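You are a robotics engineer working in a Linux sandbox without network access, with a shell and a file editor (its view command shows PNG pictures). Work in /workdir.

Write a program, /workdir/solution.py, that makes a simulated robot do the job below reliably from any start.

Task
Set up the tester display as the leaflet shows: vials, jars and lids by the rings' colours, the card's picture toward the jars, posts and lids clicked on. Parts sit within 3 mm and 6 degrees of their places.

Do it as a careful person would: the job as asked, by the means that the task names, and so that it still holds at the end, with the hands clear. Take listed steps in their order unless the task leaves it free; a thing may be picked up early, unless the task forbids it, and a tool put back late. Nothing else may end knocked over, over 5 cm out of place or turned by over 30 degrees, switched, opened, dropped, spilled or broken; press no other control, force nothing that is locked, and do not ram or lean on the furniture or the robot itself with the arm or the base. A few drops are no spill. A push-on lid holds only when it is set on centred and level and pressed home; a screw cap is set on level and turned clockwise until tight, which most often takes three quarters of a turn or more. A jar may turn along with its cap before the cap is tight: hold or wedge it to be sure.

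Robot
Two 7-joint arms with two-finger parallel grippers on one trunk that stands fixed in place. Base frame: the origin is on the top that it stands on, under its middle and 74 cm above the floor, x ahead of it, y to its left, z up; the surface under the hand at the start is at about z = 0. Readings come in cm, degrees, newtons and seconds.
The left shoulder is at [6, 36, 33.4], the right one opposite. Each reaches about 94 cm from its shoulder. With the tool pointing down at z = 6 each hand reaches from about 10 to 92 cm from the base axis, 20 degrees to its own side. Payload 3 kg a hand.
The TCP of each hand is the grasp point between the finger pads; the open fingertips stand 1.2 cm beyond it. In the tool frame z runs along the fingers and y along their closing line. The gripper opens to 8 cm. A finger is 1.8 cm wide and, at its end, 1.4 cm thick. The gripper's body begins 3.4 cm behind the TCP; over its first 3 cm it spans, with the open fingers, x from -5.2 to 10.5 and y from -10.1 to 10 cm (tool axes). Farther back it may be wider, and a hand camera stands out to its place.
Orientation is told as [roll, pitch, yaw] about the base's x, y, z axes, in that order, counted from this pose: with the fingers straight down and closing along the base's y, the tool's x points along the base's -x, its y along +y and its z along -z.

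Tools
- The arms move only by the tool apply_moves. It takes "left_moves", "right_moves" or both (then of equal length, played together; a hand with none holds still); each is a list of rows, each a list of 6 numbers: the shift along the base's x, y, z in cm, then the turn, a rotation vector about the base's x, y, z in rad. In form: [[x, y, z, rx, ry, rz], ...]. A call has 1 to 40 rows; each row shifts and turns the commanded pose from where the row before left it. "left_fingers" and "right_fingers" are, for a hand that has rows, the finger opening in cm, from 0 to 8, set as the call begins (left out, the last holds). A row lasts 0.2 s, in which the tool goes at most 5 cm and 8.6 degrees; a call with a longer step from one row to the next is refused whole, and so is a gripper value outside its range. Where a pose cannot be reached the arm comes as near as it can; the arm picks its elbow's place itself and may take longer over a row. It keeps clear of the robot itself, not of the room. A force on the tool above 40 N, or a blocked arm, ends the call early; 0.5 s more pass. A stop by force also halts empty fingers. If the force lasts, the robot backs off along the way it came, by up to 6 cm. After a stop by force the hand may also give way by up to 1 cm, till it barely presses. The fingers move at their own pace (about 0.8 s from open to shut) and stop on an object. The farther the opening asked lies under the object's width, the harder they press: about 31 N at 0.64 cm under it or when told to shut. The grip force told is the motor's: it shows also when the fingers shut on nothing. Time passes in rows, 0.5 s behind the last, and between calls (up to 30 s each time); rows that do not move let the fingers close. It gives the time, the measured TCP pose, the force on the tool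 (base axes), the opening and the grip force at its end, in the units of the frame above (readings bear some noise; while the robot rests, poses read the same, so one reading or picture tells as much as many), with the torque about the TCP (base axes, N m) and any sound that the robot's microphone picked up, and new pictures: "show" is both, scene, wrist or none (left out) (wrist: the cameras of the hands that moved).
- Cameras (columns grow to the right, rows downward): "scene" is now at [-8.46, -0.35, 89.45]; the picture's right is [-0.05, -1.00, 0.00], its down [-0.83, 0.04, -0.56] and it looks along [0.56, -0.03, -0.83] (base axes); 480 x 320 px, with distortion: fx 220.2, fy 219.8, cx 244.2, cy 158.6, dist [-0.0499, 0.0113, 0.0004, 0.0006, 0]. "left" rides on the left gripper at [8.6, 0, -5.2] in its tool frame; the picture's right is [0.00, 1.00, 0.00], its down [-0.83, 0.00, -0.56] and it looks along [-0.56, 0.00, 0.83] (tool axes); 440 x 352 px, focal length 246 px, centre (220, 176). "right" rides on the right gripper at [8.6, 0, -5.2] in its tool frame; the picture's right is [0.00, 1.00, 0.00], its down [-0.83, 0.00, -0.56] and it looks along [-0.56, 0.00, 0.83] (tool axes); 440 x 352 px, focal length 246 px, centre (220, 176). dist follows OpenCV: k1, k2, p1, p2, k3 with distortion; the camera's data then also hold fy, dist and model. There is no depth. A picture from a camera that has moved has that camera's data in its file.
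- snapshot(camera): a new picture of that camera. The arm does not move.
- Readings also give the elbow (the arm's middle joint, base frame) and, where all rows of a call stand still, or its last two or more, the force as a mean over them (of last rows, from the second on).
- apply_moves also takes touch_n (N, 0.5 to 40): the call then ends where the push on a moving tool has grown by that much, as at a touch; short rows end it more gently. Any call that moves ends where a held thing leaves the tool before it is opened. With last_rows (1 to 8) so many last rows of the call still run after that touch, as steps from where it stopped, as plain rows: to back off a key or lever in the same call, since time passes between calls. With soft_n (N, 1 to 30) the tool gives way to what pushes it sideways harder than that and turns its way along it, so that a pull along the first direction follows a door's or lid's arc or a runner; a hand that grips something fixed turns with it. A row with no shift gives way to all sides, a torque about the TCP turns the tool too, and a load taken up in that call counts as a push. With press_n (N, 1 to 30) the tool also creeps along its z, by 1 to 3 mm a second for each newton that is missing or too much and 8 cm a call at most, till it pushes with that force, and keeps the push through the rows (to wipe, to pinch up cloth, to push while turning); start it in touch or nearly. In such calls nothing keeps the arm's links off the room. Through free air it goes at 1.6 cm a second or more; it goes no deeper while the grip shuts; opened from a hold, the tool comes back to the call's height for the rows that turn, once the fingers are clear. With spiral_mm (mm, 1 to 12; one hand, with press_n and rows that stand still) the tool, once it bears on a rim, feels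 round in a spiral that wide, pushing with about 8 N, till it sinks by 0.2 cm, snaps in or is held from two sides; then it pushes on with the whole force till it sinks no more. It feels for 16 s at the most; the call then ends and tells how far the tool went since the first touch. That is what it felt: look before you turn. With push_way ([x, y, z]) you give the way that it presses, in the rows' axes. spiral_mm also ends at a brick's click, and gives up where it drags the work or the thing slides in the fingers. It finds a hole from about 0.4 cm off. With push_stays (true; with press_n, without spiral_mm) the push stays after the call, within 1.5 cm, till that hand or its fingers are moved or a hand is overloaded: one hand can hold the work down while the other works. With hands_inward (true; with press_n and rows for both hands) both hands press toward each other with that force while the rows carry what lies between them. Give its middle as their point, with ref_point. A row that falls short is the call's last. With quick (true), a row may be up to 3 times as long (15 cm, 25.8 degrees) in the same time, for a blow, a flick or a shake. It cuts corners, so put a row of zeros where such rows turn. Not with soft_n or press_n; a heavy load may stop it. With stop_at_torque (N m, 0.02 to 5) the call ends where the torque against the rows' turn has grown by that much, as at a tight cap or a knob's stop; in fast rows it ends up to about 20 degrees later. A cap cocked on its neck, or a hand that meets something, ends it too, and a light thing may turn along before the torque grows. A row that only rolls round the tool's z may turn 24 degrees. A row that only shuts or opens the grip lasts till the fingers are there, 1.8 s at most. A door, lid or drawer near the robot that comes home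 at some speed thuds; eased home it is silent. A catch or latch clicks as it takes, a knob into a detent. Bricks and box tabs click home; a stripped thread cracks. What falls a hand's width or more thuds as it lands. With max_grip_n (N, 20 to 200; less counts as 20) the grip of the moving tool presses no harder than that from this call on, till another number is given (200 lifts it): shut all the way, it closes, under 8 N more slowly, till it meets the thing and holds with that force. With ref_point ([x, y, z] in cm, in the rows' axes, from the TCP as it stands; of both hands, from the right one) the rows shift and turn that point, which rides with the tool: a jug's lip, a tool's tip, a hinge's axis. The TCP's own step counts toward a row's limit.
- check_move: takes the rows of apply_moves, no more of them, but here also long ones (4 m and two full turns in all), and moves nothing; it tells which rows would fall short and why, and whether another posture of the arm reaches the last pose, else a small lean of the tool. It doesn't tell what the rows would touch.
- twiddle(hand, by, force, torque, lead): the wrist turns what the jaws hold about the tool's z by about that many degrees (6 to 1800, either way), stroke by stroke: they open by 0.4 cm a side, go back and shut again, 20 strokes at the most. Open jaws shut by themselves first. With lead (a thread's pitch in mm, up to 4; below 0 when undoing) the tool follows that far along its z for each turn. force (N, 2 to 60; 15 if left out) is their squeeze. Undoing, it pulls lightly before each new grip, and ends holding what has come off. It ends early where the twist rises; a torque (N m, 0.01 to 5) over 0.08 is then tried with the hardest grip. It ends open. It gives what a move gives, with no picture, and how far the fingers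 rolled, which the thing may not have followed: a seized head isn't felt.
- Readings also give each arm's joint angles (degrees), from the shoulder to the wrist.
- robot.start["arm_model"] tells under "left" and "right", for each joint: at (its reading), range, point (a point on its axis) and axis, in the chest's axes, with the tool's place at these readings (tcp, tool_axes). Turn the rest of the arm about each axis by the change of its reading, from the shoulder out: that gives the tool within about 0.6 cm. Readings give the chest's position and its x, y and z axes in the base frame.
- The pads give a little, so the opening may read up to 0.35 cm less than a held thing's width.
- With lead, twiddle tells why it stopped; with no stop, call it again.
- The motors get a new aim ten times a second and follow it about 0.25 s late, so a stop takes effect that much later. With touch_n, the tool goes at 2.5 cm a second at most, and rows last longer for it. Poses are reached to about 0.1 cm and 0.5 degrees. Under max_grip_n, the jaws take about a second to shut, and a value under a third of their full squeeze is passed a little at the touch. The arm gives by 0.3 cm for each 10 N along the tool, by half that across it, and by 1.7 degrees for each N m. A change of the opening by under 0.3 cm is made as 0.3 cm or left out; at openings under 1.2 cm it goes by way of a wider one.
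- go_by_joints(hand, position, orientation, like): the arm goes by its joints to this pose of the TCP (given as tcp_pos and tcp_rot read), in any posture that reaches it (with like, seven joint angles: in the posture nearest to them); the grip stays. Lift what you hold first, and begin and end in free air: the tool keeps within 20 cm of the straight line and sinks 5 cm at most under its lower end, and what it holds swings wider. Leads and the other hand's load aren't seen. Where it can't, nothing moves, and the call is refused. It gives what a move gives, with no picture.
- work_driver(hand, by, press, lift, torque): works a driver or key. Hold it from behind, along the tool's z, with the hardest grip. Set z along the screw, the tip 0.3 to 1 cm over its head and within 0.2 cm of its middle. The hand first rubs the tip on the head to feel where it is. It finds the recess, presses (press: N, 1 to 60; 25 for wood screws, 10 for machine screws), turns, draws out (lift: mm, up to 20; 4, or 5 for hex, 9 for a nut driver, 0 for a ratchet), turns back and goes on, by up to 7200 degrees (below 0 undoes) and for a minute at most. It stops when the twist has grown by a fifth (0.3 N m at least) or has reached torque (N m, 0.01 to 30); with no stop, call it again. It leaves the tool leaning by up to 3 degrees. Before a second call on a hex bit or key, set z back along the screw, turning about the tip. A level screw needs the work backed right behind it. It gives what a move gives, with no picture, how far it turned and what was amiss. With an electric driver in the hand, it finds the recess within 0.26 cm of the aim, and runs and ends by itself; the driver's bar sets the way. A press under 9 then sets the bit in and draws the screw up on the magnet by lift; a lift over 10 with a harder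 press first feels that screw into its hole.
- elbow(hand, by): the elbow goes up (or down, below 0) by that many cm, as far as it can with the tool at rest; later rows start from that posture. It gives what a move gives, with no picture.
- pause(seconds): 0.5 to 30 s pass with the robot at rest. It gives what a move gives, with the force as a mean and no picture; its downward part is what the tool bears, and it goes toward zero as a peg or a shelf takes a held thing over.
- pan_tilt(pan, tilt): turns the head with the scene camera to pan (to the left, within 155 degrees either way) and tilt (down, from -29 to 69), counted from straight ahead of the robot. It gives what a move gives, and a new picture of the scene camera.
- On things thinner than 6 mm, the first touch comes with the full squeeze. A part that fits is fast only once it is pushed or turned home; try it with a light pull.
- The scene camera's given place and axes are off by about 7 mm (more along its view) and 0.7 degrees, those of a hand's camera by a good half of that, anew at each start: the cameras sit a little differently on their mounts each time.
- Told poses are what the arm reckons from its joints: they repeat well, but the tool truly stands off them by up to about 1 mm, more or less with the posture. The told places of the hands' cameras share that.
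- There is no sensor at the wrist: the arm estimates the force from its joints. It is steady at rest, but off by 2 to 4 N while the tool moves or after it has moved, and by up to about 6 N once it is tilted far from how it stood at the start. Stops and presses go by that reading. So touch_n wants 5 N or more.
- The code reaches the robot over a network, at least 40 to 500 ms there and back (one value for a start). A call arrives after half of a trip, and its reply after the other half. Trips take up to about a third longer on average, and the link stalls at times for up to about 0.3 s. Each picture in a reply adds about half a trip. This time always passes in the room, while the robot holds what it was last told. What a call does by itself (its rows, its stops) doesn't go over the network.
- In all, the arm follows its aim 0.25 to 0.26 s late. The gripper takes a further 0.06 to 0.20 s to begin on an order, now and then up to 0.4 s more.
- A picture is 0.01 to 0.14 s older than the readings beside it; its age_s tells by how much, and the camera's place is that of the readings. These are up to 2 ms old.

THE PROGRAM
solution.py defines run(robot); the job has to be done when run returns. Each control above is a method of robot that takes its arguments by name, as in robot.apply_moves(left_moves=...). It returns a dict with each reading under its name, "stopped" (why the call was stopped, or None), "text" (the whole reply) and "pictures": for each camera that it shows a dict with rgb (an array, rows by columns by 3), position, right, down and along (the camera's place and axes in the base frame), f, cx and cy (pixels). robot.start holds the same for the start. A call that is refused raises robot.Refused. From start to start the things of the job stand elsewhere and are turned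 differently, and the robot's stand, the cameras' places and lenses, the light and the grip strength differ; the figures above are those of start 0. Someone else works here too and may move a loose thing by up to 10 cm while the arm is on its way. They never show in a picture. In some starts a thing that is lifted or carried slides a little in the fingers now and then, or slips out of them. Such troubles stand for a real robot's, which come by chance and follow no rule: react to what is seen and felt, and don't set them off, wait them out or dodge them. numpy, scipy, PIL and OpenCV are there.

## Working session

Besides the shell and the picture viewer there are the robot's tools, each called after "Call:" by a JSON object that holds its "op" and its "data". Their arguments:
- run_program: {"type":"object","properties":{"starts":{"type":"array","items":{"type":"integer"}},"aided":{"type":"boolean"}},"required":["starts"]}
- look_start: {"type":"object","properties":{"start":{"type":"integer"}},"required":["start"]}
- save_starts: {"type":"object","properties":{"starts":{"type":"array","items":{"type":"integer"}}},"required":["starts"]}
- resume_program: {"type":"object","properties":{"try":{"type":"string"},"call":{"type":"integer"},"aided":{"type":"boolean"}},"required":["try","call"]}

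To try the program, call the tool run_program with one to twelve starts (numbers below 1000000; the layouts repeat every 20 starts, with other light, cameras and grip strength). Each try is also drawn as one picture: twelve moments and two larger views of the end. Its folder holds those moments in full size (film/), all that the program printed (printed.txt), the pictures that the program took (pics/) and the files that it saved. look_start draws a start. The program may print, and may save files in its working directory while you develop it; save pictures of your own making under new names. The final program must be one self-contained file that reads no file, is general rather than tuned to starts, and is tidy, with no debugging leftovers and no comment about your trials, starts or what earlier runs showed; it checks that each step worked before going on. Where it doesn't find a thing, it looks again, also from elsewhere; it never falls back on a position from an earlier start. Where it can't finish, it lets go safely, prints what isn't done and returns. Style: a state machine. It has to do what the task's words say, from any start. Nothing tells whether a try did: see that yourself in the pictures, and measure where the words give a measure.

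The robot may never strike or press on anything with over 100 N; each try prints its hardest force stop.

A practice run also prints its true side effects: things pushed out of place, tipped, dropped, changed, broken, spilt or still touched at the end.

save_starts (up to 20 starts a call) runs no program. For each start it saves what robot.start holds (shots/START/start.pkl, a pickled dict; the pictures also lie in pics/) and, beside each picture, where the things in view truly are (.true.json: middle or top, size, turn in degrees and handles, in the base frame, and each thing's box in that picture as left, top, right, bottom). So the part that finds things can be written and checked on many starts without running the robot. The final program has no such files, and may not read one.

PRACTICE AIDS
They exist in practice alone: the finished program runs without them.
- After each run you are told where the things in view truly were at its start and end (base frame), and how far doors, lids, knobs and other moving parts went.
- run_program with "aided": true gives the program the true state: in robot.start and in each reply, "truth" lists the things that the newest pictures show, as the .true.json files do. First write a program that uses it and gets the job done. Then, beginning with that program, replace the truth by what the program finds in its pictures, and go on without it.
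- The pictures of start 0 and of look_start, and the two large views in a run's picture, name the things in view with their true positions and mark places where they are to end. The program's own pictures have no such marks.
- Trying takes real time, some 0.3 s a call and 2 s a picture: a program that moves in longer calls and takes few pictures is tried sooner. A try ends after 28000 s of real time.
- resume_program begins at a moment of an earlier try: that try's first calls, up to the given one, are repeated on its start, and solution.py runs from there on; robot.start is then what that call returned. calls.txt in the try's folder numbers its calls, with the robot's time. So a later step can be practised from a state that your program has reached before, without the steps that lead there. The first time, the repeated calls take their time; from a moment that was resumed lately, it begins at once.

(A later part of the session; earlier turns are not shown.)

Call:
{"op": "run_program", "data": {"starts": [46,47,48,50,51,57,40,41,42,43]}}

```text
start 46: the program ran to its end; ended at 726 s after 441 calls; force stops 0; side effects: none; picture: runs/027_start46/film.png
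truly, at the start (base frame, cm): display plinth middle [55.5, 8.9, 1.3], turned 166.0 degrees; display riser middle [46.5, -22.5, 2.6], turned 90.0 degrees; header card middle [36.2, -22.5, 4.8], turned 90.0 degrees; pink serum vial middle [54.1, -20.8, 3.8], turned -143.0 degrees; pink cream jar middle [58.8, 30.9, 2.2], turned -173.0 degrees; teal serum vial middle [62.1, -27.1, 3.8], turned 103.0 degrees; teal cream jar middle [68.4, 35.4, 1.6], turned 37.0 degrees; orange serum vial middle [54.4, -12.6, 3.8], turned -8.0 degrees; orange cream jar middle [52.8, 31.2, 2.2], turned 93.0 degrees; purple serum vial middle [58.0, -25.3, 3.8], turned 90.0 degrees; purple cream jar middle [52.4, 38.3, 2.2], turned 93.0 degrees; card post middle [41.0, 45.5, 4.6], turned 93.0 degrees; card post middle [52.0, 46.1, 4.6], turned 93.0 degrees; pink jar lid middle [38.4, 37.6, 1.3], turned 93.0 degrees; teal jar lid middle [38.8, 30.4, 1.3], turned 93.0 degrees; orange jar lid middle [45.4, 38.0, 1.3], turned 93.0 degrees
truly, at the end (base frame, cm): display plinth middle [55.4, 8.9, 1.3], turned 166.0 degrees; display riser middle [55.1, 7.5, 3.4], turned -14.0 degrees; header card middle [53.7, 2.0, 11.8], turned 166.0 degrees; pink serum vial middle [63.6, 5.4, 7.4], turned -98.0 degrees; pink cream jar middle [65.2, 12.0, 3.0], turned 171.0 degrees; teal serum vial middle [58.0, 6.8, 7.4], turned 148.0 degrees; teal cream jar middle [59.6, 13.4, 3.0], turned 22.0 degrees; orange serum vial middle [52.4, 8.3, 7.4], turned 36.0 degrees; orange cream jar middle [53.9, 14.9, 3.0], turned 111.0 degrees; purple serum vial middle [46.7, 9.7, 7.4], turned 46.0 degrees; purple cream jar middle [48.3, 16.3, 3.0], turned 64.0 degrees; card post middle [46.9, 3.7, 5.4], turned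 166.0 degrees; card post middle [60.5, 0.3, 5.4], turned 166.0 degrees; pink jar lid middle [65.2, 12.0, 4.5], turned -177.0 degrees; teal jar lid middle [59.6, 13.4, 4.5], turned 78.0 degrees; orange jar lid middle [53.9, 14.9, 4.5], turned 81.0 degrees
post: set
post: set
riser: set
card: set
pink vial: set
orange vial: set
purple vial: set
teal vial: set
purple jar: set
teal jar: set
orange jar: set
pink jar: set
purple lid: set
orange lid: set
teal lid: set
pink lid: set
The display is set up.
calls 441 pics 98 sim 726s real 954s

start 47: the program ran to its end; ended at 571 s after 269 calls; force stops 1, the hardest at 40 N; side effects: none; picture: runs/027_start47/film.png
truly, at the start (base frame, cm): display plinth middle [52.7, 0.0, 1.3], turned -167.0 degrees; display riser middle [42.6, -34.5, 2.6], turned -84.0 degrees; header card middle [36.2, -32.5, 4.8], turned 90.0 degrees; pink serum vial middle [53.8, -28.5, 3.8], turned 37.0 degrees; pink cream jar middle [68.5, 16.4, 1.6], turned 53.0 degrees; teal serum vial middle [67.5, -35.6, 3.2], turned 11.0 degrees; teal cream jar middle [59.0, 27.7, 2.2], turned 90.0 degrees; orange serum vial middle [58.5, -26.4, 3.8], turned -74.0 degrees; orange cream jar middle [52.0, 20.5, 2.2], turned 90.0 degrees; purple serum vial middle [54.5, -34.7, 3.8], turned -103.0 degrees; purple cream jar middle [50.0, 28.2, 2.2], turned 39.0 degrees; card post middle [41.0, 35.5, 4.6], turned 90.0 degrees; card post middle [52.0, 35.5, 4.6], turned 90.0 degrees; pink jar lid middle [38.0, 27.7, 1.3], turned 90.0 degrees; teal jar lid middle [38.0, 20.5, 1.3], turned 90.0 degrees; orange jar lid middle [43.7, 27.8, 1.3], turned -13.0 degrees
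truly, at the end (base frame, cm): display plinth middle [57.0, -18.7, 2.7], turned 153.0 degrees; display riser middle [41.9, -36.1, 2.6], turned -80.0 degrees; header card middle [36.2, -32.5, 4.8], turned 90.0 degrees; pink serum vial middle [66.2, -42.2, 1.1], turned 72.0 degrees; pink cream jar middle [68.5, 16.4, 1.6], turned 53.0 degrees; teal serum vial middle [68.6, -36.1, 3.2], turned 54.0 degrees; teal cream jar middle [59.0, 27.7, 2.2], turned 90.0 degrees; orange serum vial middle [59.2, -30.7, 1.7], turned -178.0 degrees; orange cream jar middle [52.0, 20.5, 2.2], turned 90.0 degrees; purple serum vial middle [54.5, -34.7, 3.8], turned -103.0 degrees; purple cream jar middle [50.0, 28.2, 2.2], turned 39.0 degrees; card post middle [47.9, -21.0, 7.9], turned -28.0 degrees; card post middle [60.3, -27.5, 7.9], turned -27.0 degrees; pink jar lid middle [38.0, 27.7, 1.3], turned 90.0 degrees; teal jar lid middle [38.0, 20.5, 1.3], turned 90.0 degrees; orange jar lid middle [43.7, 27.8, 1.3], turned -13.0 degrees
post: set
verify (post): it does not sit in its place
align (post): the display is not seen where it stood
align (post): the display is not seen where it stood
align (post): the display is not seen where it stood
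align (post): the display is not seen where it stood
align (post): the display is not seen where it stood
align (post): the display is not seen where it stood
align (post): the display is not seen where it stood
put_back (post): the right hand was stopped: stopped in row 36 (right hand): the force on the tool changed by as much as was asked; the commanded pose now lies on the row's line, as far along as the tool got
put_back (post): the right hand was stopped: stopped in row 6 (right hand): the force on the tool changed by as much as was asked; the commanded pose now lies on the row's line, as far along as the tool got
Not done: post, riser, card, pink vial, teal vial, orange vial, purple vial, pink jar, teal jar, orange jar, purple jar, pink lid, teal lid, orange lid, purple lid
calls 269 pics 74 sim 571s real 932s

start 48: the program ran to its end; ended at 783 s after 454 calls; force stops 0; side effects: none; picture: runs/027_start48/film.png
truly, at the start (base frame, cm): display plinth middle [45.0, -1.8, 1.3], turned 88.0 degrees; display riser middle [43.5, -27.1, 2.6], turned 76.0 degrees; header card middle [36.2, -32.5, 4.8], turned 90.0 degrees; pink serum vial middle [66.8, -30.1, 1.1], turned -88.0 degrees; pink cream jar middle [59.9, 21.3, 2.2], turned -148.0 degrees; teal serum vial middle [58.0, -44.5, 3.8], turned 60.0 degrees; teal cream jar middle [61.1, 28.3, 2.2], turned 89.0 degrees; orange serum vial middle [66.8, -24.9, 3.2], turned -35.0 degrees; orange cream jar middle [51.4, 19.8, 2.2], turned 90.0 degrees; purple serum vial middle [66.9, -35.0, 3.2], turned 129.0 degrees; purple cream jar middle [55.6, 27.0, 2.2], turned 90.0 degrees; card post middle [40.4, 34.8, 4.6], turned 90.0 degrees; card post middle [51.4, 34.8, 4.6],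 turned 90.0 degrees; pink jar lid middle [38.6, 25.1, 1.3], turned -159.0 degrees; teal jar lid middle [37.9, 18.3, 1.3], turned -116.0 degrees; orange jar lid middle [44.4, 27.0, 1.3], turned 90.0 degrees
truly, at the end (base frame, cm): display plinth middle [44.9, -1.9, 1.3], turned 88.0 degrees; display riser middle [43.6, -1.9, 3.4], turned 88.0 degrees; header card middle [37.9, -1.7, 11.8], turned 88.0 degrees; pink serum vial middle [43.3, -10.5, 7.4], turned 103.0 degrees; pink cream jar middle [50.2, -10.7, 3.0], turned -177.0 degrees; teal serum vial middle [43.5, -4.7, 7.4], turned 104.0 degrees; teal cream jar middle [50.3, -5.0, 3.0], turned 60.0 degrees; orange serum vial middle [43.6, 1.0, 7.4], turned -7.0 degrees; orange cream jar middle [50.6, 0.9, 3.0], turned 77.0 degrees; purple serum vial middle [43.9, 6.8, 7.4], turned 174.0 degrees; purple cream jar middle [50.7, 6.7, 3.0], turned 66.0 degrees; card post middle [38.0, 5.3, 5.4], turned 88.0 degrees; card post middle [37.6, -8.7, 5.4], turned 88.0 degrees; pink jar lid middle [50.2, -10.7, 4.5], turned 157.0 degrees; teal jar lid middle [50.3, -5.0, 4.5], turned -157.0 degrees; orange jar lid middle [50.6, 0.9, 4.5], turned 79.0 degrees
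post: set
post: set
riser: set
card: set
pink vial: set
purple vial: set
teal vial: set
orange vial: set
orange jar: set
pink jar: set
purple jar: set
teal jar: set
purple lid: set
orange lid: set
pink lid: set
teal lid: set
The display is set up.
calls 454 pics 103 sim 783s real 1009s

start 50: the program ran to its end; ended at 921 s after 461 calls; force stops 0; side effects: none; picture: runs/027_start50/film.png
truly, at the start (base frame, cm): display plinth middle [56.3, -2.3, 1.3], turned -85.0 degrees; display riser middle [46.0, -31.7, 2.6], turned 88.0 degrees; header card middle [35.7, -31.5, 4.8], turned 88.0 degrees; pink serum vial middle [67.3, -27.6, 3.2], turned -117.0 degrees; pink cream jar middle [61.0, 18.0, 2.2], turned 57.0 degrees; teal serum vial middle [52.7, -38.1, 3.8], turned -3.0 degrees; teal cream jar middle [67.7, 22.7, 1.6], turned -143.0 degrees; orange serum vial middle [61.2, -24.3, 3.8], turned 119.0 degrees; orange cream jar middle [52.0, 20.5, 2.2], turned 90.0 degrees; purple serum vial middle [66.0, -36.7, 3.2], turned 115.0 degrees; purple cream jar middle [54.1, 26.6, 2.2], turned 178.0 degrees; card post middle [41.0, 35.5, 4.6], turned 90.0 degrees; card post middle [52.0, 35.5, 4.6], turned 90.0 degrees; pink jar lid middle [38.0, 27.7, 1.3], turned 90.0 degrees; teal jar lid middle [38.0, 20.5, 1.3], turned 90.0 degrees; orange jar lid middle [45.0, 27.7, 1.3], turned 90.0 degrees
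truly, at the end (base frame, cm): display plinth middle [56.3, -2.3, 1.3], turned -85.0 degrees; display riser middle [57.6, -2.1, 3.4], turned -85.0 degrees; header card middle [63.3, -1.7, 11.8], turned -85.0 degrees; pink serum vial middle [56.8, 6.6, 7.4], turned -88.0 degrees; pink cream jar middle [50.1, 5.9, 3.0], turned 71.0 degrees; teal serum vial middle [57.3, 0.8, 7.4], turned 42.0 degrees; teal cream jar middle [50.5, 0.2, 3.0], turned -174.0 degrees; orange serum vial middle [57.8, -5.0, 7.4], turned 134.0 degrees; orange cream jar middle [51.1, -5.7, 3.0], turned 74.0 degrees; purple serum vial middle [58.4, -10.8, 7.4], turned 145.0 degrees; purple cream jar middle [51.5, -11.4, 3.0], turned 151.0 degrees; card post middle [62.7, 5.3, 5.4], turned 95.0 degrees; card post middle [64.0, -8.6, 5.4], turned 95.0 degrees; pink jar lid middle [50.1, 5.9, 4.5], turned 60.0 degrees; teal jar lid middle [50.5, 0.2, 4.5], turned 102.0 degrees; orange jar lid middle [51.1, -5.7, 4.5], turned 61.0 degrees
post: set
post: set
insert (riser): it stands on the rim of its seat
riser: set
card: set
teal vial: set
pink vial: set
purple vial: set
orange vial: set
purple jar: set
teal jar: set
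pink jar: set
orange jar: set
purple lid: set
pink lid: set
orange lid: set
teal lid: set
purple lid: set
The display is set up.
calls 461 pics 106 sim 921s real 1167s

start 51: the program ran to its end; ended at 738 s after 437 calls; force stops 0; side effects: none; picture: runs/027_start51/film.png
truly, at the start (base frame, cm): display plinth middle [52.1, -6.9, 1.3], turned 151.0 degrees; display riser middle [42.4, -34.0, 2.6], turned -85.0 degrees; header card middle [36.2, -37.5, 4.8], turned 90.0 degrees; pink serum vial middle [55.1, -33.4, 3.8], turned 84.0 degrees; pink cream jar middle [64.9, 20.2, 1.6], turned -37.0 degrees; teal serum vial middle [60.1, -49.4, 3.8], turned -54.0 degrees; teal cream jar middle [59.0, 22.7, 2.2], turned 90.0 degrees; orange serum vial middle [57.2, -27.2, 3.8], turned -109.0 degrees; orange cream jar middle [52.0, 15.5, 2.2], turned 90.0 degrees; purple serum vial middle [65.6, -38.5, 3.2], turned 116.0 degrees; purple cream jar middle [52.8, 24.5, 2.2], turned -142.0 degrees; card post middle [41.0, 30.5, 4.6], turned 90.0 degrees; card post middle [52.0, 30.5, 4.6], turned 90.0 degrees; pink jar lid middle [38.0, 22.7, 1.3], turned 90.0 degrees; teal jar lid middle [38.0, 15.5, 1.3], turned 90.0 degrees; orange jar lid middle [45.0, 22.7, 1.3], turned 90.0 degrees
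truly, at the end (base frame, cm): display plinth middle [52.1, -7.1, 1.3], turned 150.0 degrees; display riser middle [51.5, -8.3, 3.4], turned -30.0 degrees; header card middle [48.5, -13.2, 11.8], turned 150.0 degrees; pink serum vial middle [59.0, -12.7, 7.4], turned 144.0 degrees; pink cream jar middle [62.4, -6.8, 3.0], turned -51.0 degrees; teal serum vial middle [54.0, -9.7, 7.4], turned 6.0 degrees; teal cream jar middle [57.3, -3.8, 3.0], turned 67.0 degrees; orange serum vial middle [49.0, -6.8, 7.4], turned -3.0 degrees; orange cream jar middle [52.3, -0.9, 3.0], turned 60.0 degrees; purple serum vial middle [44.0, -4.0, 7.4], turned 161.0 degrees; purple cream jar middle [47.4, 1.9, 3.0], turned -172.0 degrees; card post middle [42.5, -9.8, 5.4], turned 150.0 degrees; card post middle [54.6, -16.8, 5.4], turned 150.0 degrees; pink jar lid middle [62.4, -6.8, 4.5], turned 60.0 degrees; teal jar lid middle [57.3, -3.8, 4.5], turned 136.0 degrees; orange jar lid middle [52.3, -0.9, 4.5], turned 90.0 degrees
post: set
post: set
riser: set
card: set
pink vial: set
purple vial: set
orange vial: set
teal vial: set
orange jar: set
teal jar: set
purple jar: set
pink jar: set
orange lid: set
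purple lid: set
pink lid: set
teal lid: set
The display is set up.
calls 437 pics 99 sim 738s real 971s

start 57: the program ran to its end; ended at 748 s after 434 calls; force stops 0; side effects: none; picture: runs/027_start57/film.png
truly, at the start (base frame, cm): display plinth middle [55.1, 8.3, 1.3], turned -8.0 degrees; display riser middle [46.5, -17.8, 2.6], turned 124.0 degrees; header card middle [36.2, -27.5, 4.8], turned 90.0 degrees; pink serum vial middle [57.3, -25.5, 3.8], turned -42.0 degrees; pink cream jar middle [67.9, 23.7, 1.6], turned -110.0 degrees; teal serum vial middle [61.9, -43.3, 1.1], turned 3.0 degrees; teal cream jar middle [67.8, 31.1, 1.6], turned 21.0 degrees; orange serum vial middle [66.5, -19.4, 3.2], turned 60.0 degrees; orange cream jar middle [51.8, 25.8, 2.2], turned 91.0 degrees; purple serum vial middle [61.7, -29.2, 3.8], turned -72.0 degrees; purple cream jar middle [51.7, 33.0, 2.2], turned 91.0 degrees; card post middle [40.6, 40.6, 4.6], turned 91.0 degrees; card post middle [51.6, 40.8, 4.6], turned 91.0 degrees; pink jar lid middle [37.7, 32.7, 1.3], turned 91.0 degrees; teal jar lid middle [37.0, 26.5, 1.3], turned 124.0 degrees; orange jar lid middle [44.5, 33.9, 1.3], turned -70.0 degrees
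truly, at the end (base frame, cm): display plinth middle [55.0, 8.3, 1.3], turned -8.0 degrees; display riser middle [55.2, 9.7, 3.4], turned 172.0 degrees; header card middle [56.1, 15.3, 11.8], turned -8.0 degrees; pink serum vial middle [46.6, 10.9, 7.4], turned -27.0 degrees; pink cream jar middle [45.6, 4.1, 3.0], turned -7.0 degrees; teal serum vial middle [52.3, 10.1, 7.4], turned 111.0 degrees; teal cream jar middle [51.4, 3.2, 3.0], turned -3.0 degrees; orange serum vial middle [58.1, 9.2, 7.4], turned 90.0 degrees; orange cream jar middle [57.2, 2.5, 3.0], turned -165.0 degrees; purple serum vial middle [63.8, 8.4, 7.4], turned -72.0 degrees; purple cream jar middle [62.9, 1.7, 3.0], turned 92.0 degrees; card post middle [49.1, 16.3, 5.4], turned -8.0 degrees; card post middle [62.9, 14.4, 5.4], turned -8.0 degrees; pink jar lid middle [45.6, 4.1, 4.5], turned 62.0 degrees; teal jar lid middle [51.4, 3.2, 4.5], turned 95.0 degrees; orange jar lid middle [57.2, 2.5, 4.5], turned -100.0 degrees
post: set
post: set
riser: set
card: set
teal vial: set
purple vial: set
pink vial: set
orange vial: set
purple jar: set
teal jar: set
pink jar: set
orange jar: set
teal lid: set
pink lid: set
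purple lid: set
orange lid: set
The display is set up.
calls 434 pics 97 sim 748s real 990s

start 40: the program ran to its end; ended at 853 s after 460 calls; force stops 0; side effects: none; picture: runs/027_start40/film.png
truly, at the start (base frame, cm): display plinth middle [55.2, -2.2, 1.3], turned -70.0 degrees; display riser middle [48.0, -27.7, 2.6], turned 134.0 degrees; header card middle [36.2, -32.5, 4.8], turned 90.0 degrees; pink serum vial middle [67.5, -27.8, 3.2], turned 174.0 degrees; pink cream jar middle [68.4, 22.5, 1.6], turned -172.0 degrees; teal serum vial middle [58.1, -44.6, 3.8], turned -179.0 degrees; teal cream jar middle [61.7, 28.4, 2.2], turned -111.0 degrees; orange serum vial middle [67.3, -22.2, 1.1], turned 96.0 degrees; orange cream jar middle [52.0, 20.5, 2.2], turned 90.0 degrees; purple serum vial middle [67.0, -34.3, 3.2], turned -44.0 degrees; purple cream jar middle [52.0, 27.7, 2.2], turned 90.0 degrees; card post middle [41.0, 35.5, 4.6], turned 90.0 degrees; card post middle [52.0, 35.5, 4.6], turned 90.0 degrees; pink jar lid middle [38.0, 27.7, 1.3], turned 90.0 degrees; teal jar lid middle [38.0, 20.5, 1.3], turned 90.0 degrees; orange jar lid middle [45.0, 27.7, 1.3], turned 90.0 degrees
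truly, at the end (base frame, cm): display plinth middle [55.2, -2.1, 1.3], turned -70.0 degrees; display riser middle [56.4, -1.6, 3.4], turned 110.0 degrees; header card middle [61.8, 0.3, 11.8], turned -70.0 degrees; pink serum vial middle [53.4, 6.5, 7.4], turned -156.0 degrees; pink cream jar middle [47.1, 4.1, 3.0], turned 158.0 degrees; teal serum vial middle [55.4, 1.1, 7.4], turned -135.0 degrees; teal cream jar middle [49.1, -1.3, 3.0], turned -141.0 degrees; orange serum vial middle [57.5, -4.3, 7.4], turned 63.0 degrees; orange cream jar middle [51.1, -6.7, 3.0], turned 68.0 degrees; purple serum vial middle [59.4, -9.8, 7.4], turned -44.0 degrees; purple cream jar middle [53.0, -12.1, 3.0], turned 80.0 degrees; card post middle [64.2, -6.3, 5.4], turned 110.0 degrees; card post middle [59.4, 6.9, 5.4], turned 110.0 degrees; pink jar lid middle [47.1, 4.1, 4.5], turned 75.0 degrees; teal jar lid middle [49.1, -1.3, 4.5], turned 60.0 degrees; orange jar lid middle [51.1, -6.7, 4.5], turned 61.0 degrees
post: set
carry (post): the right hand was stopped: stopped in row 3 (right hand): the held thing left the tool; the commanded pose is now the measured one
post: set
riser: set
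card: set
teal vial: set
purple vial: set
pink vial: set
orange vial: set
purple jar: set
pink jar: set
orange jar: set
teal jar: set
purple lid: set
teal lid: set
pink lid: set
orange lid: set
The display is set up.
calls 460 pics 102 sim 853s real 1077s

start 41: the program ran to its end; ended at 818 s after 430 calls; force stops 0; side effects: none; picture: runs/027_start41/film.png
truly, at the start (base frame, cm): display plinth middle [53.6, -4.3, 1.3], turned 157.0 degrees; display riser middle [47.6, -29.9, 2.6], turned 122.0 degrees; header card middle [36.2, -32.5, 4.8], turned 90.0 degrees; pink serum vial middle [58.0, -29.7, 3.8], turned 90.0 degrees; pink cream jar middle [59.0, 20.5, 2.2], turned 90.0 degrees; teal serum vial middle [66.0, -40.9, 3.2], turned -92.0 degrees; teal cream jar middle [67.0, 18.6, 1.6], turned 165.0 degrees; orange serum vial middle [66.5, -23.7, 3.2], turned 60.0 degrees; orange cream jar middle [52.0, 20.5, 2.2], turned 90.0 degrees; purple serum vial middle [67.0, -35.9, 3.2], turned 108.0 degrees; purple cream jar middle [52.0, 27.7, 2.2], turned 90.0 degrees; card post middle [41.0, 35.5, 4.6], turned 90.0 degrees; card post middle [52.0, 35.5, 4.6], turned 90.0 degrees; pink jar lid middle [38.0, 27.7, 1.3], turned 90.0 degrees; teal jar lid middle [38.0, 20.5, 1.3], turned 90.0 degrees; orange jar lid middle [44.0, 25.9, 1.3], turned -104.0 degrees
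truly, at the end (base frame, cm): display plinth middle [53.7, -4.2, 1.3], turned 157.0 degrees; display riser middle [53.2, -5.5, 3.4], turned 156.0 degrees; header card middle [50.9, -10.8, 11.8], turned 157.0 degrees; pink serum vial middle [61.2, -9.0, 7.4], turned 104.0 degrees; pink cream jar middle [63.9, -2.7, 3.0], turned 88.0 degrees; teal serum vial middle [55.9, -6.7, 7.4], turned -46.0 degrees; teal cream jar middle [58.5, -0.3, 3.0], turned 150.0 degrees; orange serum vial middle [50.6, -4.4, 7.4], turned 105.0 degrees; orange cream jar middle [53.2, 1.9, 3.0], turned 75.0 degrees; purple serum vial middle [45.3, -2.0, 7.4], turned -116.0 degrees; purple cream jar middle [47.8, 4.2, 3.0], turned 60.0 degrees; card post middle [57.3, -13.5, 5.4], turned 157.0 degrees; card post middle [44.4, -8.0, 5.4], turned 157.0 degrees; pink jar lid middle [63.9, -2.7, 4.5], turned 59.0 degrees; teal jar lid middle [58.5, -0.3, 4.5], turned 76.0 degrees; orange jar lid middle [53.2, 1.9, 4.5], turned -59.0 degrees
post: set
post: set
riser: set
card: set
pink vial: set
purple vial: set
orange vial: set
teal vial: set
purple jar: set
orange jar: set
pink jar: set
teal jar: set
purple lid: set
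orange lid: set
pink lid: set
teal lid: set
The display is set up.
calls 430 pics 98 sim 817s real 1008s

start 42: the program ran to its end; ended at 380 s after 233 calls; force stops 0; side effects: none; picture: runs/027_start42/film.png
truly, at the start (base frame, cm): display plinth middle [51.3, 3.2, 1.3], turned -107.0 degrees; display riser middle [46.5, -27.5, 2.6], turned 90.0 degrees; header card middle [36.2, -27.5, 4.8], turned 90.0 degrees; pink serum vial middle [59.1, -27.3, 3.8], turned 7.0 degrees; pink cream jar middle [67.6, 32.8, 1.6], turned 168.0 degrees; teal serum vial middle [66.6, -33.4, 1.1], turned -91.0 degrees; teal cream jar middle [59.0, 32.7, 2.2], turned 90.0 degrees; orange serum vial middle [67.6, -17.1, 3.2], turned 137.0 degrees; orange cream jar middle [52.0, 25.5, 2.2], turned 90.0 degrees; purple serum vial middle [65.4, -26.3, 3.2], turned 68.0 degrees; purple cream jar middle [52.0, 32.7, 2.2], turned 90.0 degrees; card post middle [41.0, 40.5, 4.6], turned 90.0 degrees; card post middle [52.0, 40.5, 4.6], turned 90.0 degrees; pink jar lid middle [38.0, 32.7, 1.3], turned 90.0 degrees; teal jar lid middle [38.0, 25.5, 1.3], turned 90.0 degrees; orange jar lid middle [45.0, 32.7, 1.3], turned 90.0 degrees
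truly, at the end (base frame, cm): display plinth middle [51.3, 3.3, 1.3], turned -106.0 degrees; display riser middle [46.5, -27.5, 2.6], turned 90.0 degrees; header card middle [36.2, -27.5, 4.8], turned 90.0 degrees; pink serum vial middle [59.1, -27.3, 3.8], turned 7.0 degrees; pink cream jar middle [67.6, 32.8, 1.6], turned 168.0 degrees; teal serum vial middle [66.6, -33.4, 1.1], turned -91.0 degrees; teal cream jar middle [59.0, 32.7, 2.2], turned 90.0 degrees; orange serum vial middle [67.6, -17.1, 3.2], turned 137.0 degrees; orange cream jar middle [52.0, 25.5, 2.2], turned 90.0 degrees; purple serum vial middle [65.4, -26.3, 3.2], turned 68.0 degrees; purple cream jar middle [52.0, 32.7, 2.2], turned 90.0 degrees; card post middle [40.8, 41.7, 4.6], turned 90.0 degrees; card post middle [56.1, -5.4, 5.4], turned 74.0 degrees; pink jar lid middle [38.0, 32.7, 1.3], turned 90.0 degrees; teal jar lid middle [38.0, 25.5, 1.3], turned 90.0 degrees; orange jar lid middle [45.0, 32.7, 1.3], turned 90.0 degrees
post: set
press (post): it does not click
press (post): it does not click
press (post): it does not click
press (post): it does not click
press (post): it does not click
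press (post): it does not click
press (post): it does not click
press (post): it does not click
Not done: post, riser, card, pink vial, teal vial, orange vial, purple vial, pink jar, teal jar, orange jar, purple jar, pink lid, teal lid, orange lid, purple lid
calls 233 pics 41 sim 380s real 558s

start 43: the program ran to its end; ended at 553 s after 290 calls; force stops 0; side effects: none; picture: runs/027_start43/film.png
truly, at the start (base frame, cm): display plinth middle [54.0, -6.2, 1.3], turned 177.0 degrees; display riser middle [49.1, -42.2, 2.6], turned 21.0 degrees; header card middle [35.8, -35.0, 4.8], turned 89.0 degrees; pink serum vial middle [65.7, -32.9, 3.2], turned 168.0 degrees; pink cream jar middle [58.8, 13.0, 2.2], turned 125.0 degrees; teal serum vial middle [67.4, -48.5, 3.2], turned 119.0 degrees; teal cream jar middle [67.2, 25.3, 1.6], turned -176.0 degrees; orange serum vial middle [54.2, -29.6, 3.8], turned 10.0 degrees; orange cream jar middle [51.4, 13.3, 2.2], turned -147.0 degrees; purple serum vial middle [66.1, -42.4, 3.2], turned -77.0 degrees; purple cream jar middle [52.0, 22.7, 2.2], turned 90.0 degrees; card post middle [41.0, 30.5, 4.6], turned 90.0 degrees; card post middle [52.0, 30.5, 4.6], turned 90.0 degrees; pink jar lid middle [38.0, 22.7, 1.3], turned 90.0 degrees; teal jar lid middle [38.0, 15.5, 1.3], turned 90.0 degrees; orange jar lid middle [45.0, 22.7, 1.3], turned 90.0 degrees
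truly, at the end (base frame, cm): display plinth middle [54.1, -0.9, 1.3], turned -163.0 degrees; display riser middle [54.4, -2.2, 3.4], turned -163.0 degrees; header card middle [56.4, -7.4, 11.8], turned -163.0 degrees; pink serum vial middle [65.4, -32.6, 3.2], turned 167.0 degrees; pink cream jar middle [58.8, 13.0, 2.2], turned 125.0 degrees; teal serum vial middle [57.2, -1.3, 7.4], turned 148.0 degrees; teal cream jar middle [67.2, 25.3, 1.6], turned -176.0 degrees; orange serum vial middle [51.7, -3.0, 7.4], turned 18.0 degrees; orange cream jar middle [51.4, 13.3, 2.2], turned -147.0 degrees; purple serum vial middle [46.1, -4.6, 7.4], turned -61.0 degrees; purple cream jar middle [52.0, 22.7, 2.2], turned 90.0 degrees; card post middle [49.4, -9.7, 5.4], turned -163.0 degrees; card post middle [62.8, -5.6, 5.4], turned -163.0 degrees; pink jar lid middle [38.0, 22.7, 1.3], turned 90.0 degrees; teal jar lid middle [38.0, 15.5, 1.3], turned 90.0 degrees; orange jar lid middle [45.0, 22.7, 1.3], turned 90.0 degrees
post: set
post: set
riser: set
card: set
orange vial: set
carry (pink vial): the right hand was stopped: stopped in row 12 (right hand): the force on the tool changed by as much as was asked; the commanded pose now lies on the row's line, as far along as the tool got
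carry (pink vial): the right hand was stopped: stopped in row 10 (right hand): the force on the tool changed by as much as was asked; the commanded pose now lies on the row's line, as far along as the tool got
carry (pink vial): the right hand was stopped: stopped in row 5 (right hand): the force on the tool changed by as much as was asked; the commanded pose now lies on the row's line, as far along as the tool got
carry (pink vial): the right hand was stopped: stopped in row 12 (right hand): the force on the tool changed by as much as was asked; the commanded pose now lies on the row's line, as far along as the tool got
carry (pink vial): the right hand was stopped: stopped in row 5 (right hand): the force on the tool changed by as much as was asked; the commanded pose now lies on the row's line, as far along as the tool got
carry (pink vial): the right hand was stopped: stopped in row 3 (right hand): the force on the tool changed by as much as was asked; the commanded pose now lies on the row's line, as far along as the tool got
carry (pink vial): the right hand was stopped: stopped in row 11 (right hand): the force on the tool changed by as much as was asked; the commanded pose now lies on the row's line, as far along as the tool got
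carry (pink vial): the right hand was stopped: stopped in row 5 (right hand): the force on the tool changed by as much as was asked; the commanded pose now lies on the row's line, as far along as the tool got
purple vial: set
teal vial: set
Not done: pink vial, pink jar, teal jar, orange jar, purple jar, pink lid, teal lid, orange lid, purple lid
calls 290 pics 58 sim 553s real 815s
```

```bash
cd /workdir/runs/027_start47; grep -n "==" log.txt | sed -n 1,40p | cut -c1-160; n=$(grep -n "TROUBLE" log.txt | head -1 | cut -d: -f1); sed -n "$((n-60)),$((n+12))p" log.txt | cut -c1-250
```

```text
1:[  0     0s r   0] == survey_table None 
7:[  5     7s r   8] == calibrate_cameras None 
50:[ 37    69s r  68] == find_parts None 
124:[ 57   112s r 140] == choose_part None 
127:[ 57   112s r 140] == approach post 
140:[ 63   126s r 153] == grasp post 
144:[ 66   131s r 160] == carry post 
148:[ 69   137s r 167] == align post 
156:[ 72   140s r 175] == insert post 
160:[ 75   145s r 183] == press post h0.15 off [ 0.04 -0.  ]
164:[ 78   150s r 192] == release post h0.03 off [0.03 0.02]
167:[ 80   153s r 195] == verify post h0.06 off [-0.01  0.  ]
171:[ 81   153s r 196] == choose_part post 
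173:[ 81   153s r 196] == approach post 
186:[ 88   166s r 209] == grasp post 
190:[ 91   171s r 215] == carry post 
193:[ 93   176s r 222] == align post 
201:[ 96   178s r 227] == insert post 
205:[ 99   182s r 233] == press post h-0.09 off [0.03 0.05]
209:[102   186s r 243] == release post h-0.22 off [0.06 0.05]
213:[105   191s r 250] == verify post h-0.22 off [0.07 0.02]
239:[121   222s r 296] == recover post 
242:[123   226s r 299] == choose_part post 
243:[123   226s r 299] == find_parts post 
254:[127   233s r 343] == choose_part post 
256:[127   233s r 343] == approach post 
287:[137   288s r 412] == grasp post 
291:[140   294s r 419] == carry post 
293:[141   296s r 423] == align post 
325:[153   312s r 463] == recover post h27.42 off [ 0.52 -0.1 ]
328:[155   314s r 466] == carry post 
332:[158   331s r 494] == align post 
364:[170   347s r 533] == recover post h27.51 off [-0.64 -0.21]
367:[172   349s r 537] == carry post 
371:[175   366s r 563] == align post 
403:[187   383s r 604] == recover post h27.44 off [0.79 0.06]
406:[189   385s r 607] == carry post 
410:[192   403s r 632] == align post 
442:[204   424s r 677] == recover post h27.62 off [-0.86 -0.29]
445:[206   426s r 680] == carry post 
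[ 85   163s r 205]     apply r 5 {'right_fingers': 8.0} [40.82, 35.66, 18.18] [-0.2, -0.1, 89.8] F [1.4, -1.2, 0.0] g 8.0 J [63, 61, 2, 45, -2, 74, -25] ez 41.6  
[ 86   163s r 205]     pic 20 right
[ 86   163s r 205]   match 20 post q0.90 v1.00 (40.95,35.47,0.39) y88.6 t0.5 d [ 0.13 -0.17  0.24]
[ 86   163s r 205]   plan post (40.89,35.58,0.23) y89.5 t0.4 ('right', (6.0, 1.8, 0.0, 0.0, 0.0, 0.0, 0.0), 89, 14, np.float64(1.36)) 0.0s
[ 87   166s r 207]     apply r 6 {'right_fingers': 3.1} [40.84, 35.59, 10.33] [-0.1, 0.1, 89.3] F [1.7, -0.8, -0.7] g 3.07 J [63, 67, 2, 46, -2, 67, -24] ez 38.4  
[ 88   166s r 208]     pic 21 right
[ 88   166s r 208]   match 21 post q0.78 v1.00 (40.91,35.43,0.60) y90.6 t0.3 d [ 0.02 -0.14  0.37]
[ 88   166s r 209]   find 21 post q0.74 v1.00 (40.91,35.44,0.60) y90.7 t0.3
[ 88   166s r 209] == grasp post 
[ 89   169s r 211]     apply r 9 {'touch_n': 9} [40.85, 35.59, 6.34] [-0.1, 0.1, 89.8] F [1.0, -0.1, -0.2] g 3.07 J [63, 71, 2, 44, -2, 65, -25] ez 35.89  
[ 90   170s r 213]     apply r 1 {'right_fingers': 0.0} [40.85, 35.58, 6.3] [-0.1, 0.1, 89.8] F [1.0, -0.1, -0.1] g 1.81 J [63, 71, 2, 44, -2, 65, -25] ez 35.89  
[ 91   171s r 215]     apply r 3  [40.94, 35.58, 9.33] [-0.1, 0.1, 89.8] F [0.9, -0.7, -1.1] g 1.81 J [63, 68, 2, 46, -3, 67, -25] ez 37.81  
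[ 91   171s r 215] == carry post 
[ 92   172s r 216]     apply r 1  [40.88, 35.6, 10.67] [-0.1, 0.1, 89.8] F [2.4, 0.6, -0.7] g 1.81 J [63, 66, 2, 46, -3, 68, -25] ez 38.48  
[ 93   176s r 222]     apply r 15  [47.46, -8.51, 10.71] [-0.1, 0.1, 13.4] F [1.9, 1.0, -1.6] g 1.81 J [54, 16, -19, 138, 11, 28, 12] ez 61.69  
[ 93   176s r 222] == align post 
[ 94   176s r 223]     pic 22 right
[ 94   176s r 223]   held post q0.76 v0.77 meas [-0.06 -0.12 -0.08  0.46 -1.18 -0.07] sd [0.11 0.08 0.1  0.58 0.76 0.77] used [-0.01 -0.03 -0.07  0.03 -0.25 -0.02]
[ 94   176s r 223]   match 22 plinth q0.98 v0.73 (52.58,-0.04,0.06) y-166.7 t0.3 d [-0.   -0.04  0.06]
[ 95   178s r 226]     apply r 4 {'touch_n': 15} [47.43, -8.45, 9.13] [-0.2, 0.1, 13.5] F [2.2, -0.3, 0.0] g 1.81 J [53, 18, -18, 137, 12, 26, 11] ez 60.91  
[ 96   178s r 226]     pic 23 right
[ 96   178s r 227]   held post q0.80 v0.77 meas [-0.04 -0.08  0.01  0.3  -1.02 -0.05] sd [0.12 0.08 0.1  0.58 0.86 0.77] used [ 0.   -0.02 -0.    0.03 -0.15 -0.01]
[ 96   178s r 227]   match 23 plinth q0.97 v0.67 (52.57,-0.03,0.06) y-166.7 t0.2 d [-0.01  0.02 -0.  ]
[ 96   178s r 227] == insert post 
[ 97   179s r 228]     apply r 1  [47.46, -8.43, 8.68] [-0.1, 0.1, 13.5] F [1.5, -1.1, 0.4] g 1.81 J [53, 19, -18, 137, 13, 25, 11] ez 60.7  
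[ 98   180s r 229]     apply r 1  [47.46, -8.43, 8.48] [0.0, 0.5, 13.0] F [1.8, 0.0, -0.4] g 1.81 J [52, 19, -17, 137, 14, 26, 11] ez 60.6  
[ 99   182s r 233]     apply r 7 {'touch_n': 7.0} [47.43, -8.44, 7.22] [0.0, 0.3, 13.0] F [1.7, -0.7, 1.5] g 1.78 J [52, 21, -16, 137, 15, 24, 10] ez 60.01 STOP stopped in row 7 (right hand): the force on the tool changed by as much as was asked; the
[ 99   182s r 233] == press post h-0.09 off [0.03 0.05]
[100   184s r 238]     apply r 7 {'press_n': 17, 'push_way': [0, 0, -1]} [47.48, -8.42, 7.19] [0.1, 0.2, 12.9] F [-0.9, -2.2, 16.9] g 1.78 J [52, 21, -16, 137, 15, 24, 10] ez 59.99  
[101   185s r 240]     apply r 7 {'press_n': 28, 'push_way': [0, 0, -1]} [47.45, -8.47, 7.09] [0.3, 0.0, 13.0] F [-0.3, -2.0, 0.8] g 1.76 J [51, 21, -16, 137, 15, 23, 10] ez 60.01 STOP stopped in row 2 (right hand): the force on the tool passed its l
[102   186s r 243]     apply r 4 {'press_n': 2, 'push_way': [0, 0, -1]} [47.45, -8.47, 7.09] [0.3, 0.1, 13.0] F [-0.4, -1.7, 3.0] g 1.76 J [51, 21, -16, 137, 15, 23, 10] ez 60.01  
[102   186s r 243] == release post h-0.22 off [0.06 0.05]
[103   188s r 246]     apply r 1 {'right_fingers': 2.4} [47.45, -8.51, 7.09] [0.4, 0.0, 12.9] F [-0.1, -2.4, 3.3] g 2.33 J [51, 21, -16, 137, 15, 23, 9] ez 60.01  
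[104   190s r 249]     apply r 5  [47.41, -8.45, 15.92] [-0.5, 0.9, 13.0] F [1.3, 0.2, -6.8] g 2.35 J [54, 8, -20, 137, 5, 36, 17] ez 63.49  
[105   191s r 250]     apply r 1  [47.5, -8.49, 16.23] [0.4, 0.2, 13.0] F [0.9, 0.6, -8.1] g 2.35 J [54, 8, -20, 138, 5, 35, 16] ez 63.59  
[105   191s r 250] == verify post h-0.22 off [0.07 0.02]
[106   191s r 250]     pic 24 right
[106   191s r 251]   match 24 plinth q0.02 v0.90 (52.51,-0.40,-0.02) y-167.3 t0.1 d [-0.06 -0.37 -0.08]
[106   191s r 252]   find 24 plinth q0.00 v0.00 
[107   194s r 256]     apply r 5  [47.41, -8.51, 33.99] [0.4, 0.2, 13.0] F [2.0, 1.0, -8.3] g 2.35 J [52, -9, -18, 128, -3, 62, 23] ez 65.91  
[108   197s r 261]     go_by r 0  [41.99, -61.19, 41.77] [-0.6, 0.9, -34.8] F [0.9, -0.2, -8.0] g 2.35 J [-34, -21, 0, 128, -1, 74, 0] ez 65.91  
[109   200s r 265]     go_by l 0  [47.19, -7.79, 34.0] [0.2, 10.1, -76.7] F [0.1, 1.6, 1.2] g 2.39 J [48, 14, 0, 97, -5, 78, -27] ez 62.01  
[110   202s r 267]     apply l 3 {'left_fingers': 8.0} [47.23, -7.78, 22.49] [0.1, 10.2, -76.6] F [-0.4, -0.8, 0.5] g 7.98 J [47, 20, 1, 106, -6, 63, -25] ez 60.21  
[111   202s r 268]     pic 25 left
[111   202s r 268]   match 25 plinth q0.00 v0.59 (53.01,-0.10,0.01) y-166.1 t0.0 d [ 0.44 -0.07 -0.05]
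[111   202s r 269]   find 25 plinth q0.00 v0.00 
[112   204s r 272]     apply l 3  [47.22, -7.7, 34.02] [0.1, 10.1, -76.6] F [-0.7, 0.6, 0.3] g 7.98 J [46, 14, 2, 97, -6, 78, -27] ez 62.01  
[113   208s r 277]     go_by l 0  [42.01, 61.27, 42.04] [-0.2, 0.0, 34.8] F [3.0, -2.1, 1.4] g 7.98 J [-34, -22, -1, 128, 0, 73, 0] ez 65.8  
[114   210s r 282]     go_by r 0  [46.63, -7.95, 33.72] [-0.7, 10.7, -37.0] F [1.4, 0.6, -8.0] g 2.35 J [31, -7, 0, 125, 11, 67, 64] ez 65.79  
[115   212s r 285]     apply r 3 {'right_fingers': 8.0} [46.7, -8.04, 22.45] [0.0, 10.1, -36.8] F [2.4, 1.6, -0.7] g 8.0 J [31, 1, 1, 134, 12, 50, 60] ez 64.81  HEARD thud, thud
[116   212s r 286]     pic 26 right
[116   212s r 286]   match 26 plinth q0.01 v0.85 (52.35,-0.01,0.01) y-162.5 t0.0 d [-0.22  0.02 -0.04]
[116   212s r 287]   find 26 plinth q0.00 v0.00 
[117   214s r 289]     apply r 3  [46.66, -8.07, 34.02] [0.0, 10.1, -36.8] F [0.8, -0.3, -1.3] g 8.0 J [30, -8, 1, 125, 10, 66, 64] ez 65.8  
[118   217s r 291]     go_by r 0  [42.02, -61.22, 41.95] [0.3, 0.0, -34.9] F [1.4, -0.5, -0.6] g 8.0 J [-34, -22, -1, 128, 0, 73, 0] ez 65.8  
[119   220s r 294]     go_by l 0  [47.68, -7.86, 33.99] [0.1, 9.9, -116.7] F [0.2, -0.1, 1.7] g 7.98 J [48, 12, 1, 102, -10, 71, -64] ez 62.69  
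[120   222s r 295]     apply l 3 {'left_fingers': 8.0} [47.76, -7.84, 22.39] [0.1, 9.9, -116.5] F [-0.6, 0.2, 2.6] g 7.98 J [47, 18, 2, 110, -12, 56, -61] ez 60.8  
[121   222s r 295]     pic 27 left
[121   222s r 295]   match 27 plinth q0.01 v0.41 (52.70,0.19,-0.00) y-168.9 t0.0 d [ 0.14  0.22 -0.06]
[121   222s r 296]   find 27 plinth q0.00 v0.00 
[121   222s r 296] !! TROUBLE verify post it does not sit in its place
[121   222s r 296] == recover post 
[122   224s r 298]     apply l 1 {'left_fingers': 8.0} [47.75, -7.83, 22.44] [0.1, 9.8, -116.6] F [-0.7, 0.1, 2.8] g 7.98 J [47, 18, 2, 110, -12, 56, -61] ez 60.8  
[123   226s r 299]     apply l 6  [47.71, -7.78, 33.96] [0.1, 9.8, -116.6] F [-2.3, 0.9, 0.4] g 7.98 J [46, 12, 3, 102, -10, 71, -64] ez 62.7  
[123   226s r 299] == choose_part post 
[123   226s r 299] == find_parts post 
[124   229s r 301]     go_by l 0  [42.06, 61.28, 42.06] [0.0, -0.1, 35.1] F [1.2, 0.6, 1.1] g 7.98 J [-34, -22, -1, 128, 0, 73, 0] ez 65.8  
[125   232s r 304]     go_by r 0  [46.86, -9.39, 34.0] [0.2, 18.0, 60.1] F [1.1, -0.7, -1.5] g 8.0 J [28, -1, 8, 116, -7, 82, -22] ez 65.09  
[126   233s r 305]     apply r 2 {'right_fingers': 8.0} [46.88, -9.43, 29.68] [0.2, 18.0, 59.9] F [1.4, 0.0, -0.8] g 8.0 J [28, 1, 8, 120, -8, 75, -21] ez 64.79  
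[127   233s r 305]     pic 28 right
[127   233s r 305]   match 28 pink vial q0.14 v1.00 (53.32,-28.47,0.23) y1.6 t1.2 d [-0.6  -0.01 -0.03]
[127   233s r 306]   find 28 pink vial q0.00 v0.00 
[127   233s r 325]   find 28 post q0.70 v1.00 (49.92,-25.16,0.32) y160.4 t1.0
```

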